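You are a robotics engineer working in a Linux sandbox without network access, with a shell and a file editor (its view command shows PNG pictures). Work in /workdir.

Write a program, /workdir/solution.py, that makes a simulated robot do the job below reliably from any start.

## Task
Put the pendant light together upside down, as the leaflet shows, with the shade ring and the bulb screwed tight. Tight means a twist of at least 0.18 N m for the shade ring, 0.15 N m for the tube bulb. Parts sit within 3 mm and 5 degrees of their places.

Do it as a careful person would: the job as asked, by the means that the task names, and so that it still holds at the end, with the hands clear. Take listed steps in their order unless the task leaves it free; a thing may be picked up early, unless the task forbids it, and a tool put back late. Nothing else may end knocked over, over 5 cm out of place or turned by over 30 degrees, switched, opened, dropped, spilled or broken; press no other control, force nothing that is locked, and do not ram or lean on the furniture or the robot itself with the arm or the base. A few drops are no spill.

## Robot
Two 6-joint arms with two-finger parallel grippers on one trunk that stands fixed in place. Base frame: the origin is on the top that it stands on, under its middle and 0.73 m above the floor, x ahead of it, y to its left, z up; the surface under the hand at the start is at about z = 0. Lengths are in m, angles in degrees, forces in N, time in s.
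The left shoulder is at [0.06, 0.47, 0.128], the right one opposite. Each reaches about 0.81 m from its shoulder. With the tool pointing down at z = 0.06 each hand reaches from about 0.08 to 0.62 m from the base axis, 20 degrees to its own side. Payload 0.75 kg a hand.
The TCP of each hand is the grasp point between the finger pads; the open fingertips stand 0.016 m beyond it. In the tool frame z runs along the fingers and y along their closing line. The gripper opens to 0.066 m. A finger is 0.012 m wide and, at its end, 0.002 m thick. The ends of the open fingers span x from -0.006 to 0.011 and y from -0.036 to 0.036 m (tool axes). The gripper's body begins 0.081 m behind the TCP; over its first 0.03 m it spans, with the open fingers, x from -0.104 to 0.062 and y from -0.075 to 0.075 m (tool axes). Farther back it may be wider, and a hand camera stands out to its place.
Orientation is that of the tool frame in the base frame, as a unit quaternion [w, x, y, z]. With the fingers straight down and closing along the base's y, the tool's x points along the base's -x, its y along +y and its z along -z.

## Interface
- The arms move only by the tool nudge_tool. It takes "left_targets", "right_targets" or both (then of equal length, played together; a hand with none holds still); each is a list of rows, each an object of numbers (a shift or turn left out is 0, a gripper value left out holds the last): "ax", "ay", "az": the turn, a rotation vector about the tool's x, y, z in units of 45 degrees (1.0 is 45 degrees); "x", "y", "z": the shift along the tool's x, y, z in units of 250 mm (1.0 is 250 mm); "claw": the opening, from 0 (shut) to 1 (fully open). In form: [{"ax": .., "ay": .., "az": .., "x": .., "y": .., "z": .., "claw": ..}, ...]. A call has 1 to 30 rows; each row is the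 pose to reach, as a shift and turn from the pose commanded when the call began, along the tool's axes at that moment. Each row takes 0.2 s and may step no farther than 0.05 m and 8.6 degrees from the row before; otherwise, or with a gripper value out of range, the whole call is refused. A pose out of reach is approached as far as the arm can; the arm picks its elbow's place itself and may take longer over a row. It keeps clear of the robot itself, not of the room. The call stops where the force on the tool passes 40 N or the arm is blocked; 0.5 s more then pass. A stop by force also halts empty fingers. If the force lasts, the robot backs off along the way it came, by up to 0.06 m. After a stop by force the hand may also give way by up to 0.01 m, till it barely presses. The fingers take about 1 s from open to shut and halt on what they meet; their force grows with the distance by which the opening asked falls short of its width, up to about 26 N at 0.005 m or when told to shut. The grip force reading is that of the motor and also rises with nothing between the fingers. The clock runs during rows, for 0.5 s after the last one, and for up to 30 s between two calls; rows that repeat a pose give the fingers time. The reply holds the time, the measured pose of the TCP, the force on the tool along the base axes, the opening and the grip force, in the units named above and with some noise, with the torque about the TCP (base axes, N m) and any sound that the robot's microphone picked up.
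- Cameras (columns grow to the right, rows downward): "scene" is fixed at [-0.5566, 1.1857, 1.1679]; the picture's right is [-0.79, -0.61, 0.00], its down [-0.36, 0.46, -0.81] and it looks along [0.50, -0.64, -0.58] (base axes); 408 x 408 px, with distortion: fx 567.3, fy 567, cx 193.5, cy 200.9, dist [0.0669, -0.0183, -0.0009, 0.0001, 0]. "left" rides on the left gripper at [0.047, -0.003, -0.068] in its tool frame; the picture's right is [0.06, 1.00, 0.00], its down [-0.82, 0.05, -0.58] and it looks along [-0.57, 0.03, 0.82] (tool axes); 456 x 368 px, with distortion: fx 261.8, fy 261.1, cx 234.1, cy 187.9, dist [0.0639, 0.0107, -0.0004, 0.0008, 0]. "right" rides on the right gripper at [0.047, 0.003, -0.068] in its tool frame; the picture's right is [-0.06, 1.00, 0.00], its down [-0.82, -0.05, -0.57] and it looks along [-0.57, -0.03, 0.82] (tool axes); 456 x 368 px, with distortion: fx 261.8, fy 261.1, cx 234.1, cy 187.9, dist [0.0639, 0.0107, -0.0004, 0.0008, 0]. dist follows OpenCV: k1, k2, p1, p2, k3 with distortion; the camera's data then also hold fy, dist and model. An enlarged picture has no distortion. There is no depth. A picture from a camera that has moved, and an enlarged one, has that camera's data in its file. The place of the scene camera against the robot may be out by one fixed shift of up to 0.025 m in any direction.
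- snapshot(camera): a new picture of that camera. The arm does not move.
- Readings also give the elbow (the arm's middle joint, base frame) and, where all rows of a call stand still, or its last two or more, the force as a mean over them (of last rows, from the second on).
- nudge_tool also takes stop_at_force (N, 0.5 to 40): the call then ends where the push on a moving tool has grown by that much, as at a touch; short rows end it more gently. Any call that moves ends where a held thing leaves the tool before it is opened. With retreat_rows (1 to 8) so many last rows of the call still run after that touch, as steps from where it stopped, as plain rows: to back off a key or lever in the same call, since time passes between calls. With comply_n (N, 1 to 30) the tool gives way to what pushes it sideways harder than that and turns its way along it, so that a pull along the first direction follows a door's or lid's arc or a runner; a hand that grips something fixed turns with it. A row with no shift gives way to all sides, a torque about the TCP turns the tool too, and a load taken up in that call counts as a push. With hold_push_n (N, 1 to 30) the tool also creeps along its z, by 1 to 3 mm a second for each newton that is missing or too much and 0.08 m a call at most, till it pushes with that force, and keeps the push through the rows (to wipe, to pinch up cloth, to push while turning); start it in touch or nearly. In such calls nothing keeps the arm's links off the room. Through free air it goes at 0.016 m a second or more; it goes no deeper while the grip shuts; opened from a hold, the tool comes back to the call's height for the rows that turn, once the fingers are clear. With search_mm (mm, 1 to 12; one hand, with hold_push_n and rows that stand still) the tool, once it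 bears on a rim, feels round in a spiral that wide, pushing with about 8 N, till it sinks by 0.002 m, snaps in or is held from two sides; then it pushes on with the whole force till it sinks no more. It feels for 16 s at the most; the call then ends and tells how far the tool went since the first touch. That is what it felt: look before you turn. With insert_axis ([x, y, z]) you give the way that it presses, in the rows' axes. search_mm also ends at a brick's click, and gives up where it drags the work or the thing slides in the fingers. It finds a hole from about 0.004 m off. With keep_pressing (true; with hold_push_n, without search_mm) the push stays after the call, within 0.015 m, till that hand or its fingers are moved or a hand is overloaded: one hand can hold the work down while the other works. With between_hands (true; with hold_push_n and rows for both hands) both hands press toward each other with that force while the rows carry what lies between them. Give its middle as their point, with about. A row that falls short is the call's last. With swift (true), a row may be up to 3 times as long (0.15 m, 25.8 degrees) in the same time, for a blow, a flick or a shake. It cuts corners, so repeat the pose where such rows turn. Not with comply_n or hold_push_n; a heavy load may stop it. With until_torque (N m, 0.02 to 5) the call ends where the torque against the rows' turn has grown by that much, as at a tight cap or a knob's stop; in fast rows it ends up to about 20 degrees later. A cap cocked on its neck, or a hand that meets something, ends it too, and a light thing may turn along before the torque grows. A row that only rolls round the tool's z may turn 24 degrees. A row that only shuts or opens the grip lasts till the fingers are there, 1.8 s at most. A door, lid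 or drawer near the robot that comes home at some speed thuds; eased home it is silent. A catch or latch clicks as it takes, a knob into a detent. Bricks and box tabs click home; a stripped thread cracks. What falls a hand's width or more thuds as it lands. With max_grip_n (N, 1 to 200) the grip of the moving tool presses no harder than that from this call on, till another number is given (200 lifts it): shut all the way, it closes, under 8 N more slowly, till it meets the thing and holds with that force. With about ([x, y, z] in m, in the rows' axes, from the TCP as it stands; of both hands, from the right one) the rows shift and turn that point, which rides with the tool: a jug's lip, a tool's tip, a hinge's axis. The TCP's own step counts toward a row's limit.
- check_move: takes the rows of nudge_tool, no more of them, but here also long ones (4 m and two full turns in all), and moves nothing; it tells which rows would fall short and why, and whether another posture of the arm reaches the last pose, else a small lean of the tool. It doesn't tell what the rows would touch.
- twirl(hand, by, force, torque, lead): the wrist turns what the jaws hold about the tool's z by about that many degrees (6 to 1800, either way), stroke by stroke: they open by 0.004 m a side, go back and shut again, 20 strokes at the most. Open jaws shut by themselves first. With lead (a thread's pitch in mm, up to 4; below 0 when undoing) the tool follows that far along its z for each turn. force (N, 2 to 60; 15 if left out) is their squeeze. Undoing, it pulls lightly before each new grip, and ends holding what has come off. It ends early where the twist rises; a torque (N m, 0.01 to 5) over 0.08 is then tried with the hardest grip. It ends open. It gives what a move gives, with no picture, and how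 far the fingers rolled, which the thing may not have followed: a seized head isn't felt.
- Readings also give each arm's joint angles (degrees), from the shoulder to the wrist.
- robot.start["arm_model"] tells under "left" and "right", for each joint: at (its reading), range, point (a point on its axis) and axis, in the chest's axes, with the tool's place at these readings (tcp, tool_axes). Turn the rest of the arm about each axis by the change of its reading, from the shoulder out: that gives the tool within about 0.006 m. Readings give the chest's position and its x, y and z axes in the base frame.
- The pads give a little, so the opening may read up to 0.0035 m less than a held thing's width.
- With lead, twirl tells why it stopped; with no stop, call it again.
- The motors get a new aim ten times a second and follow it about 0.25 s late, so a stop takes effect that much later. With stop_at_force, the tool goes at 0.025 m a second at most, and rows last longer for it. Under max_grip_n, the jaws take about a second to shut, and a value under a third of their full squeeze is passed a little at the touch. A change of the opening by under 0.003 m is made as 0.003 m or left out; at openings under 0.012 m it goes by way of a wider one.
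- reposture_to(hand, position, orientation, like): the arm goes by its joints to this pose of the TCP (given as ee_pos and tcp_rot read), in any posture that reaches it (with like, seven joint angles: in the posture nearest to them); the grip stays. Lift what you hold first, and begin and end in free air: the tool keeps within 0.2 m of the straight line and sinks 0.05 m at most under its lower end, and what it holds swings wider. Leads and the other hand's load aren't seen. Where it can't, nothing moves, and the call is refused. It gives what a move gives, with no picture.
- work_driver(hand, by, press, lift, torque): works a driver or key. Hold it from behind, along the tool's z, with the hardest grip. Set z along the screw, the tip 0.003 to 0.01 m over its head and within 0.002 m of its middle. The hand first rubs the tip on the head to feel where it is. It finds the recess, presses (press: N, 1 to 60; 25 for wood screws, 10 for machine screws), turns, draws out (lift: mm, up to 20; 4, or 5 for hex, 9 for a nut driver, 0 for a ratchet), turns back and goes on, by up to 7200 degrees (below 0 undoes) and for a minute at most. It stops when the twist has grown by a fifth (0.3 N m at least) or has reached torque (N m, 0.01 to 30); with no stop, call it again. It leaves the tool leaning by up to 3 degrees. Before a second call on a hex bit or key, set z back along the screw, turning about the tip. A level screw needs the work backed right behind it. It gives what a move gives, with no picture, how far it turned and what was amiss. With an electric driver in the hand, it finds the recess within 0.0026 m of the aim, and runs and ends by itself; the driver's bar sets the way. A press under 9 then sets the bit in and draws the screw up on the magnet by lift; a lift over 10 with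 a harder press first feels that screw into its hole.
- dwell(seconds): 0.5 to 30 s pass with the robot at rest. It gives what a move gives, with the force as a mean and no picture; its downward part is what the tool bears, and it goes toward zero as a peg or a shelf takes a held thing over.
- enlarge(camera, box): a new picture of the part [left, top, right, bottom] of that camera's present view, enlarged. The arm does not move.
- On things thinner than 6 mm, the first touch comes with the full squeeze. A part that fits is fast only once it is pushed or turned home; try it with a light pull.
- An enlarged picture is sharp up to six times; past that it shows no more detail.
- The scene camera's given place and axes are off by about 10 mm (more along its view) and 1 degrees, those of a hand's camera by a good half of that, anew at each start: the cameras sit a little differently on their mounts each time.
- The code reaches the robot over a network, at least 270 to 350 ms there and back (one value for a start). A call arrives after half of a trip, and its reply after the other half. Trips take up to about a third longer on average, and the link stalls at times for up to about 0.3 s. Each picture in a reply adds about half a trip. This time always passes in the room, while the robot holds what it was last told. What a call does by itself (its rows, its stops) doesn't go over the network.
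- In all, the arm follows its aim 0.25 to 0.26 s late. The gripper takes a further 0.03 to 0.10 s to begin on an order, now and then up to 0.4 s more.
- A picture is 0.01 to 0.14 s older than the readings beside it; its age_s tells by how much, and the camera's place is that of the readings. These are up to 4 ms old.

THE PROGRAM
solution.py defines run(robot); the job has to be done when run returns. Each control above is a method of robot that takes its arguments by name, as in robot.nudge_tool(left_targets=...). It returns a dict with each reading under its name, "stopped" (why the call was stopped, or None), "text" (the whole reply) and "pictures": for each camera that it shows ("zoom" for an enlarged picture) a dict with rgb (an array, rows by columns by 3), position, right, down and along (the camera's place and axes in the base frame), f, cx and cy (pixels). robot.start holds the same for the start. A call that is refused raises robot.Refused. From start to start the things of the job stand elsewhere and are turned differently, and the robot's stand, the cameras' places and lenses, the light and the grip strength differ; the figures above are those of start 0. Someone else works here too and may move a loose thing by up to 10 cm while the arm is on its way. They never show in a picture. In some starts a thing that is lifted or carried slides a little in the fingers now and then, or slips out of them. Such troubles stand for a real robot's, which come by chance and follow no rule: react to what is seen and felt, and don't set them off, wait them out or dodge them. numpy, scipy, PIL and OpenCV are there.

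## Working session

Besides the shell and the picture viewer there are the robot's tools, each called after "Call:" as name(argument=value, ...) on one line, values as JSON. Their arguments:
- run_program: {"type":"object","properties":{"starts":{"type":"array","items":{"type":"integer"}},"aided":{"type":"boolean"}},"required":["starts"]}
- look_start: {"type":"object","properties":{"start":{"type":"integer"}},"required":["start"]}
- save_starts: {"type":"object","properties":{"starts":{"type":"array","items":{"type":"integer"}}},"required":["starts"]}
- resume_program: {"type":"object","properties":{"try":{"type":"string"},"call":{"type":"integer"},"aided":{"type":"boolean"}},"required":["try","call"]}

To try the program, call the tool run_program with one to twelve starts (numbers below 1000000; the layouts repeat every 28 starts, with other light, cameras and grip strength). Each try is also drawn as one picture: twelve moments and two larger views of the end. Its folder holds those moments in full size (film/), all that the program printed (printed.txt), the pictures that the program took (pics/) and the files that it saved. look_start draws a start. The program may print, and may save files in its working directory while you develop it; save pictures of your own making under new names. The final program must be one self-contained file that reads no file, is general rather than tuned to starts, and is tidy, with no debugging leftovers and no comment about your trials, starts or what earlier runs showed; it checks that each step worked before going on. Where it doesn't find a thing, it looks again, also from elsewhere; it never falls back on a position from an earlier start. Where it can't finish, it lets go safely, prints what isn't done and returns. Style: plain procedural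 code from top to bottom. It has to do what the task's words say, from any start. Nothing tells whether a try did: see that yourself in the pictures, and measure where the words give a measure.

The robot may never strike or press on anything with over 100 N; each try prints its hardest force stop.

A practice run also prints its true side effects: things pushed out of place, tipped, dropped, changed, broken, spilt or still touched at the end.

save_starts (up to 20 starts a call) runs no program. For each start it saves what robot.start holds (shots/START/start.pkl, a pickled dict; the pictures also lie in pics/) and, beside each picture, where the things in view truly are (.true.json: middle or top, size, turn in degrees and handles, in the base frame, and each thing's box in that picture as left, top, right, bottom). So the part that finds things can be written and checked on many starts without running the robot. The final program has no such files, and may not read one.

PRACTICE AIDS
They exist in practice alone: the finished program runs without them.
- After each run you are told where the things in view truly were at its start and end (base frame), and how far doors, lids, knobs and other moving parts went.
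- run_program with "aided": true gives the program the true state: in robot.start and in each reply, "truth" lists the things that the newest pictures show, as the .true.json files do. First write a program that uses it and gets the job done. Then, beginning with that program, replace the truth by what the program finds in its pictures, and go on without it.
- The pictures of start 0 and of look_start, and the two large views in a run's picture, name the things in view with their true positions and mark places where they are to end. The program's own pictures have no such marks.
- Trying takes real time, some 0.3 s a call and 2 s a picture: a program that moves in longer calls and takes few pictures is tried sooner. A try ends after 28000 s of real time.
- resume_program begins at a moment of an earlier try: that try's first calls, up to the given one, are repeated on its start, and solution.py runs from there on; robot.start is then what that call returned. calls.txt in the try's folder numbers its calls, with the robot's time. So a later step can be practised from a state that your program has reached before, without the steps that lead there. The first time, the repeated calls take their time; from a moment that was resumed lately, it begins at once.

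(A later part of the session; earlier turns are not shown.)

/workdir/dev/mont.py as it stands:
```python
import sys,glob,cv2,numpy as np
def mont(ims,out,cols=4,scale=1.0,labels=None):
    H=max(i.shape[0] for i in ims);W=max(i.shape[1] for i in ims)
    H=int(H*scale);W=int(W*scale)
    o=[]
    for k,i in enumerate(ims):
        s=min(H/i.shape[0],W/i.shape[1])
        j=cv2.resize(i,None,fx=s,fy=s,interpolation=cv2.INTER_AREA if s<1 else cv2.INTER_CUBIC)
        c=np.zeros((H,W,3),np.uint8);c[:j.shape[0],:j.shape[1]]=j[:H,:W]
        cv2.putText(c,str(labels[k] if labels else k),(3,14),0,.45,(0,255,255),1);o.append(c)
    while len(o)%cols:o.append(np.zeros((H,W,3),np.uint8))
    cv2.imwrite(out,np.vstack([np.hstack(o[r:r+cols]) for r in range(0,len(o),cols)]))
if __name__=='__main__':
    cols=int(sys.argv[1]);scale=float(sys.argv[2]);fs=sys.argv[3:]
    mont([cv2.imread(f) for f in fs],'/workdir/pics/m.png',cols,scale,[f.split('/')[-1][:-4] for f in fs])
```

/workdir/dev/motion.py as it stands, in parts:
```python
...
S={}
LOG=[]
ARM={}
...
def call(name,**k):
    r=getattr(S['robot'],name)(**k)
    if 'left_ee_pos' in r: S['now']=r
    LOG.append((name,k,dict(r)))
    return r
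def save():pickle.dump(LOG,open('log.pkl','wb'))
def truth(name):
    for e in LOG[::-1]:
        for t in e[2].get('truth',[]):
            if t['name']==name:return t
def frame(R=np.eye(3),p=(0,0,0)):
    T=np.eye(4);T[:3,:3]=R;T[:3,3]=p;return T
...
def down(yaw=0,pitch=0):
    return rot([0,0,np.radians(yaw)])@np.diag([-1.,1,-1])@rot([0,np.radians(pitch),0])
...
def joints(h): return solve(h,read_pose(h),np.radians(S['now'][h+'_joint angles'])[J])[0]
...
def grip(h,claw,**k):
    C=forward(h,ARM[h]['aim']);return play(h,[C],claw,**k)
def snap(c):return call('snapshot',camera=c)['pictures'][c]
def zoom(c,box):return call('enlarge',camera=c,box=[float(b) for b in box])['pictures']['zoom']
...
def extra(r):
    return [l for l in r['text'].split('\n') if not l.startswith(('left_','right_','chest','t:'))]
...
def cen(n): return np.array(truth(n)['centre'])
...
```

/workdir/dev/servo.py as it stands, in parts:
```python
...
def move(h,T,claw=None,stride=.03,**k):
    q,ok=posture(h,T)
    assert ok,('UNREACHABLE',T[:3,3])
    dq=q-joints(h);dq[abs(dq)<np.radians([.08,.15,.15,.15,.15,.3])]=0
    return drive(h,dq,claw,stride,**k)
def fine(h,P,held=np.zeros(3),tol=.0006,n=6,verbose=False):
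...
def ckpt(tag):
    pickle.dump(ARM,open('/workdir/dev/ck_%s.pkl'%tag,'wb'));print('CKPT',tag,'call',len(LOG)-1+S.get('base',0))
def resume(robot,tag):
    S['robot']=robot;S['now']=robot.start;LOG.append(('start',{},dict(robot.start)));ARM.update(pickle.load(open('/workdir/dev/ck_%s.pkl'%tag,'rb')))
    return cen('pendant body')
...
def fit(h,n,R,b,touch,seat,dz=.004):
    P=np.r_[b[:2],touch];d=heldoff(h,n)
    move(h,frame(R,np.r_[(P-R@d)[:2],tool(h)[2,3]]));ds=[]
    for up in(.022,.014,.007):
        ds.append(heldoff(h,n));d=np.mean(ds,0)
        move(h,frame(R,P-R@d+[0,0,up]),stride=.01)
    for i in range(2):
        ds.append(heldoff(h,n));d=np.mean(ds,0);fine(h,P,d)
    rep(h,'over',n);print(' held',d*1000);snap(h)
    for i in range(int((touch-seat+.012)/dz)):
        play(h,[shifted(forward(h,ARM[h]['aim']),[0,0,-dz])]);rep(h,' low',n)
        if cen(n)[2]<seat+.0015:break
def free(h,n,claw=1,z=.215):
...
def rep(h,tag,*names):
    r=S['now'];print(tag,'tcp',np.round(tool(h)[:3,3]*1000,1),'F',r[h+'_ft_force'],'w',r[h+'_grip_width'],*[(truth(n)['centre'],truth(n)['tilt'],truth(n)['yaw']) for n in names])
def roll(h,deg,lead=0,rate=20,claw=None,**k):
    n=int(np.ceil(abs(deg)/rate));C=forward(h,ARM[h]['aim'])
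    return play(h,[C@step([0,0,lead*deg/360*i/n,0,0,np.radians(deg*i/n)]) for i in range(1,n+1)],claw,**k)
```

View /workdir/pics/m.png

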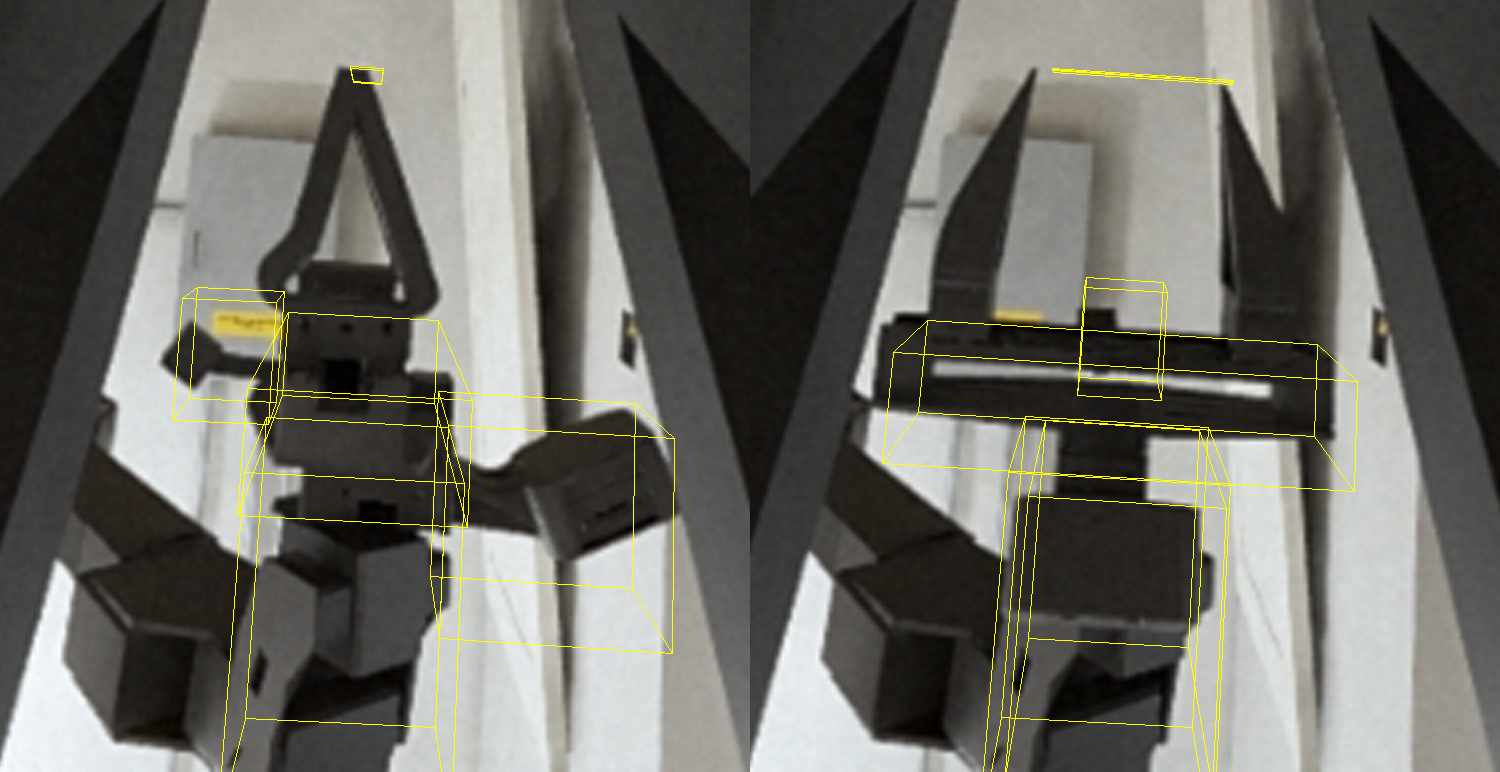

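```bash
cd /workdir; cat > dev/exp10.py <<'EOF'
def run(robot):
    S['robot']=robot;S['now']=robot.start;LOG.append(('start',{},dict(robot.start)));ARM.update(pickle.load(open('/workdir/dev/ck_ringdone.pkl','rb')))
    b=np.array([.265,-.01,0]);S['base']=161;h='right';n='tube bulb'
    try:
        snap(h);c=cen(n);yaw=truth(n)['yaw']-90;u=np.array([np.cos(np.radians(yaw)),np.sin(np.radians(yaw)),0])
        R=down(yaw,-40);print(R,u);p=c-u*.012-R[:,0]*.002
        move(h,frame(R,p-R[:,2]*.09),claw=1);c=cen(n);p=c-u*.012-R[:,0]*.002
        move(h,frame(R,p-R[:,2]*.04));snap(h);move(h,frame(R,p),stride=.01);fine(h,p,tol=.001)
        grip(h,0,max_grip_n=200);rep(h,'grip',n)
        move(h,frame(R,p+[0,0,.02]),stride=.006);move(h,frame(R,[.33,-.25,.2]),stride=.02);rep(h,'up',n);snap(h)
        ax=R.T@u
        R=down(63,-50);print(R@ax)
        R=down(63+180,50);print(R@ax)
        ckpt('bulbheld')
    finally: save()
EOF
cat dev/motion.py dev/servo.py dev/exp10.py > /tmp/s.py; python3 - <<'EOF'
exec(open('/tmp/s.py').read())
for p in(-40,40):print(p,down(0,p))
EOF
```

```text
-40 [[-0.77  0.    0.64]
 [ 0.    1.    0.  ]
 [-0.64  0.   -0.77]]
40 [[-0.77  0.   -0.64]
 [ 0.    1.    0.  ]
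 [ 0.64  0.   -0.77]]
```

```bash
cd /workdir; python3 - <<'EOF'
s=open('dev/exp10.py').read()
s=s[:s.index("        ax=R.T@u")].replace("print(R,u);","")+'''        ckpt('bulbheld');ax=R.T@u
        R=down(63+155,50)
        move(h,frame(R,[.3,-.2,.28]));rep(h,'turned',n);print(S['now']['right_joint angles']);snap(h)
        move('left',frame(down(-75,-25),[.27,.12,.27]))
        fit(h,n,R,b,.142+.055,.17);snap('left');zoom('left',[140,0,330,150]);ckpt('bulbin')
        grip(h,1);rep(h,'open',n);call('dwell',seconds=2);rep(h,'open',n);zoom('left',[140,0,330,150])
    finally: save()
'''
open('dev/exp10.py','w').write(s)
s=open('dev/servo.py').read()
s=s.replace("if cen(n)[2]<seat+.0015:break","if cen(n)[2]<seat+.0015 or S['now'][h+'_ft_force'][2]>7:break")
open('dev/servo.py','w').write(s)
EOF
cat dev/motion.py dev/servo.py dev/exp10.py > solution.py
```

```text
(no output)
```

Call:
resume_program(try="020_start0", call=161, aided=true)

```text
start 0: the program ran to its end; ended at 348 s after 33 calls; force stops 0; side effects: none; picture: runs/021_start0/film.png
truly, at the start (base frame, m): brass collar middle [0.272, -0.264, 0.018], turned 95.0 degrees; enamel shade middle [0.287, 0.24, 0.034], turned 14.0 degrees; fibre washer middle [0.325, -0.15, 0.022], turned -90.0 degrees; shade ring middle [0.414, -0.275, 0.019], turned 67.0 degrees; tube bulb middle [0.408, -0.18, 0.034], turned 105.0 degrees; pendant body middle [0.265, -0.01, 0.077], turned -90.0 degrees; light kit board middle [0.265, -0.01, 0.017], turned -90.0 degrees; leaflet middle [0.518, 0.37, 0.133], turned -90.0 degrees
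truly, at the end (base frame, m): enamel shade middle [0.265, -0.009, 0.146], turned -92.0 degrees; fibre washer middle [0.265, -0.009, 0.129], turned 8.0 degrees; shade ring middle [0.265, -0.01, 0.138], turned -28.0 degrees; tube bulb middle [0.265, -0.01, 0.187], turned -87.0 degrees; pendant body middle [0.265, -0.01, 0.077], turned -91.0 degrees; light kit board middle [0.265, -0.01, 0.017], turned -90.0 degrees; leaflet middle [0.518, 0.37, 0.133], turned -90.0 degrees; panel kit board middle [0.115, -0.01, -0.222], turned -90.0 degrees
grip tcp [ 392.1 -164.9   33.9] F [-2.2, -3.0, 0.5] w 0.0403 ([0.402, -0.161, 0.033], 90, 108.0)
up tcp [ 326.4 -252.4  196. ] F [0.7, 2.6, -1.8] w 0.0403 ([0.337, -0.249, 0.197], 90, 110.0)
CKPT bulbheld call 172
turned tcp [ 298.9 -200.5  280.9] F [-0.1, -0.2, -2.5] w 0.0403 ([0.3, -0.201, 0.271], 1, -86.0)
[56.1, -27.9, 0.0, 120.3, -21.6, 40.1, -156.4]
over tcp [265.   -9.3 211. ] F [0.5, -1.0, 1.0] w 0.0403 ([0.265, -0.01, 0.2], 2, -86.0)
 held [-8.39  0.46  6.31]
 low tcp [266.   -8.9 209.8] F [0.3, 0.1, 1.1] w 0.0403 ([0.266, -0.009, 0.199], 2, -87.0)
 low tcp [265.7  -8.5 206.6] F [-0.6, 1.1, 1.4] w 0.0403 ([0.266, -0.009, 0.196], 2, -87.0)
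 low tcp [265.9  -9.3 202.3] F [1.1, 1.7, 1.3] w 0.0403 ([0.266, -0.01, 0.192], 2, -87.0)
 low tcp [265.2  -8.7 197.9] F [2.1, -0.1, 2.0] w 0.0403 ([0.265, -0.009, 0.187], 0, -87.0)
 low tcp [265.4  -8.6 197.9] F [-1.3, -1.9, 7.0] w 0.04 ([0.265, -0.009, 0.187], 0, -87.0)
 low tcp [265.6  -7.5 198.6] F [-3.0, -3.8, 10.6] w 0.04 ([0.265, -0.008, 0.187], 1, -87.0)
CKPT bulbin call 191
open tcp [265.5  -8.1 190.7] F [0.3, 0.2, 2.3] w 0.0659 ([0.265, -0.01, 0.187], 0, -87.0)
open tcp [265.6  -8.3 189.6] F [-0.2, 0.2, 1.4] w 0.0659 ([0.265, -0.01, 0.187], 0, -87.0)
```

```bash
cd /workdir; python3 dev/mont.py 4 1 $(ls runs/021_start0/pics/*.png | tail -8)
```

```text
(no output)
```

View /workdir/pics/m.png

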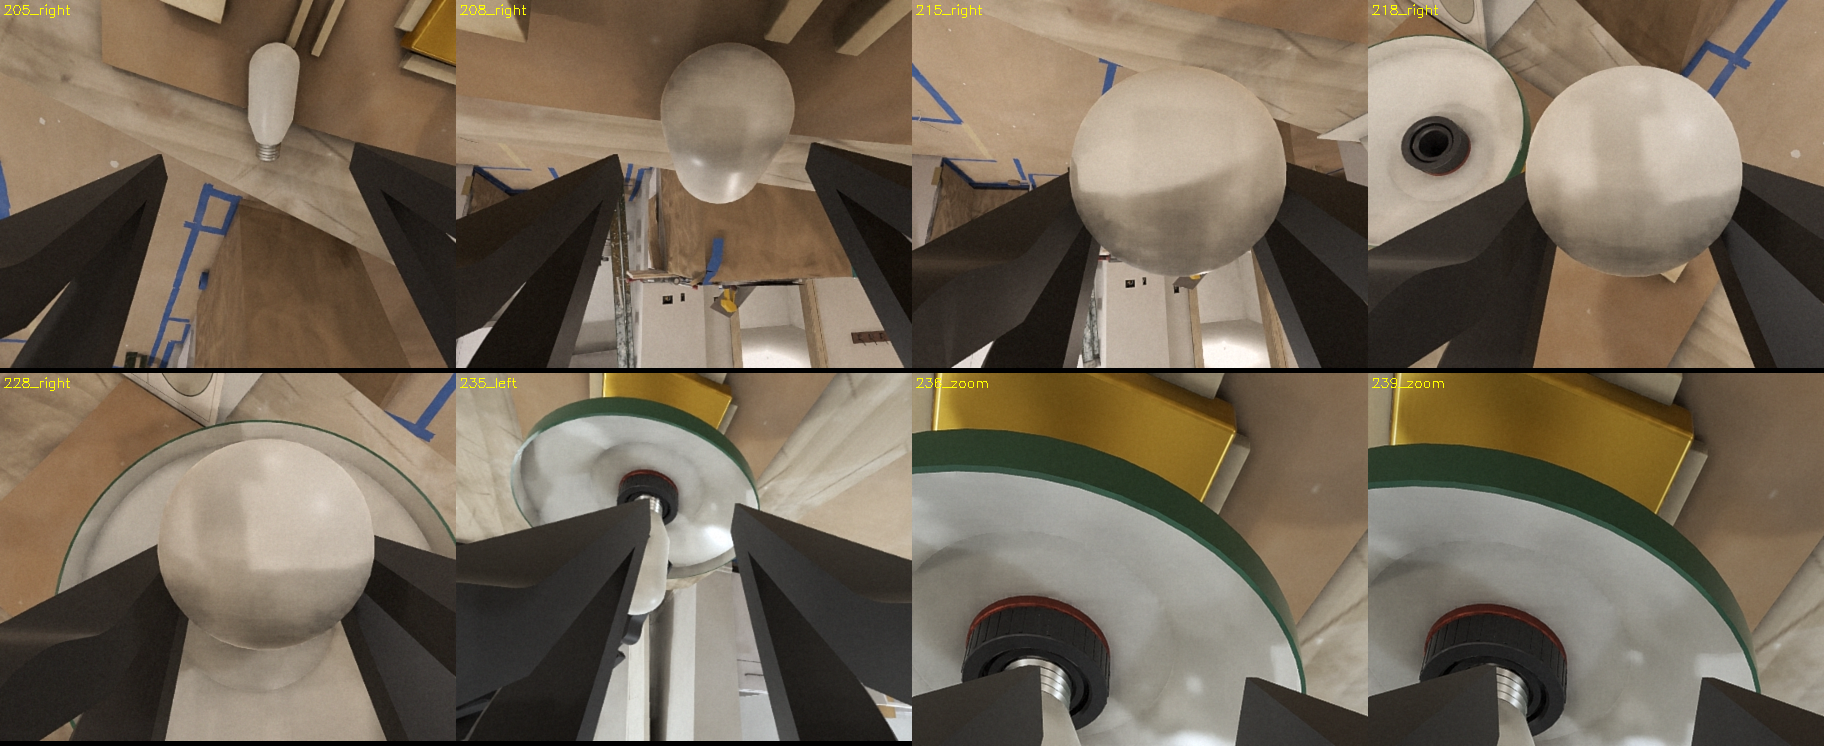

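```bash
cd /workdir; cat > dev/exp10.py <<'EOF'
def run(robot):
    b=resume(robot,'bulbin');S['base']=191;h='right';n='tube bulb'
    def show(tag):
        r=S['now'];rep(h,tag+' %.0f q6 %.0f Tz %.2f'%(r['t'],r[h+'_joint angles'][6],r[h+'_ft_torque'][2]),n)
    try:
        grip(h,1);move('left',frame(down(-30),[0.25,0.37,0.24]))
        move(h,frame(down(63+155),[b[0],b[1],.215]));move(h,frame(down(63+155),[b[0],b[1],.215]));fine(h,b);snap(h);grip(h,0);show('grip');snap(h)
        for s in range(6):
            while S['now'][h+'_joint angles'][6]<150:
                r=roll(h,min(80,160-S['now'][h+'_joint angles'][6]),.0036,rate=8,until_torque=.2);show('turn')
                if r['stopped']:
                    ARM[h]['aim'][5]=joints(h)[5];ckpt('bulbtight')
                    for i in range(16):
                        r=roll(h,2 if i<8 else 4);print('%.1f Tz %.2f'%(np.degrees(joints(h)[5]),r[h+'_ft_torque'][2]),truth(n)['yaw'],extra(r)[1:])
                    return
            grip(h,.85);roll(h,-160-S['now'][h+'_joint angles'][6],rate=8)
            fine(h,b,tol=.0008);grip(h,0);show('grip')
    finally: save()
EOF
cat dev/motion.py dev/servo.py dev/exp10.py > solution.py
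```

```text
(no output)
```

Call:
resume_program(try="021_start0", call=191, aided=true)

```text
start 0: the program ran to its end; ended at 466 s after 60 calls; force stops 0; side effects: pd bulb is still touched; picture: runs/022_start0/film.png
truly, at the start (base frame, m): brass collar middle [0.272, -0.264, 0.018], turned 95.0 degrees; enamel shade middle [0.287, 0.24, 0.034], turned 14.0 degrees; fibre washer middle [0.325, -0.15, 0.022], turned -90.0 degrees; shade ring middle [0.414, -0.275, 0.019], turned 67.0 degrees; tube bulb middle [0.408, -0.18, 0.034], turned 105.0 degrees; pendant body middle [0.265, -0.01, 0.077], turned -90.0 degrees; light kit board middle [0.265, -0.01, 0.017], turned -90.0 degrees; leaflet middle [0.518, 0.37, 0.133], turned -90.0 degrees
truly, at the end (base frame, m): enamel shade middle [0.264, -0.011, 0.146], turned -92.0 degrees; fibre washer middle [0.264, -0.011, 0.13], turned 8.0 degrees; shade ring middle [0.265, -0.011, 0.139], turned -28.0 degrees; tube bulb middle [0.265, -0.012, 0.177], turned 102.0 degrees; pendant body middle [0.265, -0.011, 0.078], turned -91.0 degrees; light kit board middle [0.265, -0.01, 0.017], turned -90.0 degrees; leaflet middle [0.518, 0.37, 0.133], turned -90.0 degrees

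turn 369 q6 85 Tz 0.08 tcp [265.5 -10.  214.6] F [1.3, 2.5, -0.5] w 0.0416 ([0.265, -0.01, 0.186], 0, 34.0)
turn 372 q6 160 Tz 0.03 tcp [265.6 -10.4 214.3] F [1.5, 2.7, 0.5] w 0.0416 ([0.266, -0.01, 0.186], 0, -41.0)
grip 386 q6 -160 Tz 0.02 tcp [265.8  -9.  213.3] F [2.0, 4.6, 0.0] w 0.0413 ([0.265, -0.01, 0.185], 0, -42.0)
turn 389 q6 -80 Tz 0.08 tcp [266.   -9.4 213. ] F [0.3, -0.6, 0.3] w 0.0413 ([0.265, -0.008, 0.185], 1, -121.0)
turn 391 q6 -0 Tz 0.07 tcp [266.3 -10.1 212.9] F [-0.3, -0.5, 0.1] w 0.0413 ([0.267, -0.009, 0.185], 1, 159.0)
turn 394 q6 80 Tz 0.08 tcp [265.9  -9.9 212.1] F [1.2, 2.2, 0.0] w 0.0413 ([0.267, -0.01, 0.184], 1, 79.0)
turn 397 q6 160 Tz 0.06 tcp [266.3  -8.6 210.8] F [1.0, 1.6, -0.3] w 0.0413 ([0.266, -0.01, 0.183], 1, 0.0)
grip 413 q6 -160 Tz 0.02 tcp [265.3  -9.1 212.3] F [1.9, 3.9, 3.5] w 0.0406 ([0.265, -0.01, 0.182], 0, 0.0)
turn 416 q6 -80 Tz 0.08 tcp [265.6  -9.2 212.1] F [1.9, 2.3, 3.2] w 0.0406 ([0.265, -0.009, 0.182], 1, -80.0)
turn 418 q6 -1 Tz 0.10 tcp [266.3  -9.7 211.7] F [1.8, 1.9, 1.0] w 0.0406 ([0.267, -0.009, 0.182], 1, -160.0)
turn 421 q6 79 Tz 0.05 tcp [265.5 -10.2 210.8] F [1.0, 0.5, 1.1] w 0.0406 ([0.267, -0.01, 0.181], 1, 120.0)
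turn 424 q6 160 Tz 0.11 tcp [266.4  -8.5 209.7] F [2.2, 5.3, 1.4] w 0.0406 ([0.267, -0.01, 0.179], 1, 40.0)
grip 437 q6 -160 Tz 0.00 tcp [265.   -9.9 209.8] F [-2.9, -5.4, 0.3] w 0.0416 ([0.265, -0.01, 0.179], 0, 40.0)
turn 440 q6 -80 Tz 0.09 tcp [265.4  -8.6 209.5] F [2.1, 5.4, 5.9] w 0.0416 ([0.265, -0.009, 0.179], 0, -40.0)
turn 443 q6 -0 Tz 0.06 tcp [267.  -10.1 209.2] F [-1.9, -4.1, 0.2] w 0.0416 ([0.267, -0.01, 0.178], 1, -120.0)
turn 446 q6 80 Tz 0.06 tcp [265.4  -9.6 207.9] F [1.4, 1.4, -0.2] w 0.0416 ([0.266, -0.01, 0.177], 0, 160.0)
stopped stopped in row 8 (right hand): the torque grew by the amount asked; the commanded pose is now the measured one
turn 448 q6 139 Tz -0.32 tcp [265.   -9.4 207.3] F [0.1, 2.2, 2.4] w 0.0416 ([0.265, -0.01, 0.176], 0, 102.0)
CKPT bulbtight call 235
139.3 Tz 0.21 102.0 []
140.3 Tz 0.74 102.0 []
142.4 Tz 0.67 102.0 []
144.6 Tz 0.63 102.0 []
147.2 Tz 0.37 102.0 []
148.8 Tz 0.49 102.0 []
150.8 Tz 0.46 102.0 []
152.8 Tz 0.44 102.0 []
156.6 Tz 0.63 102.0 []
160.1 Tz 0.84 102.0 []
164.2 Tz 0.73 102.0 []
168.2 Tz 0.78 102.0 []
172.6 Tz 0.71 102.0 []
173.9 Tz 0.65 102.0 []
174.1 Tz 0.56 102.0 ["right joints allow a turn about the tool's z of: [0.0, -350.0]"]
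174.1 Tz 0.50 102.0 ["right joints allow a turn about the tool's z of: [0.0, -350.0]"]
```

```bash
cd /workdir; python3 dev/mont.py 7 0.56 $(for i in $(seq 0 27); do echo shots/$i/pics/000_right.png; done)
```

```text
(no output)
```

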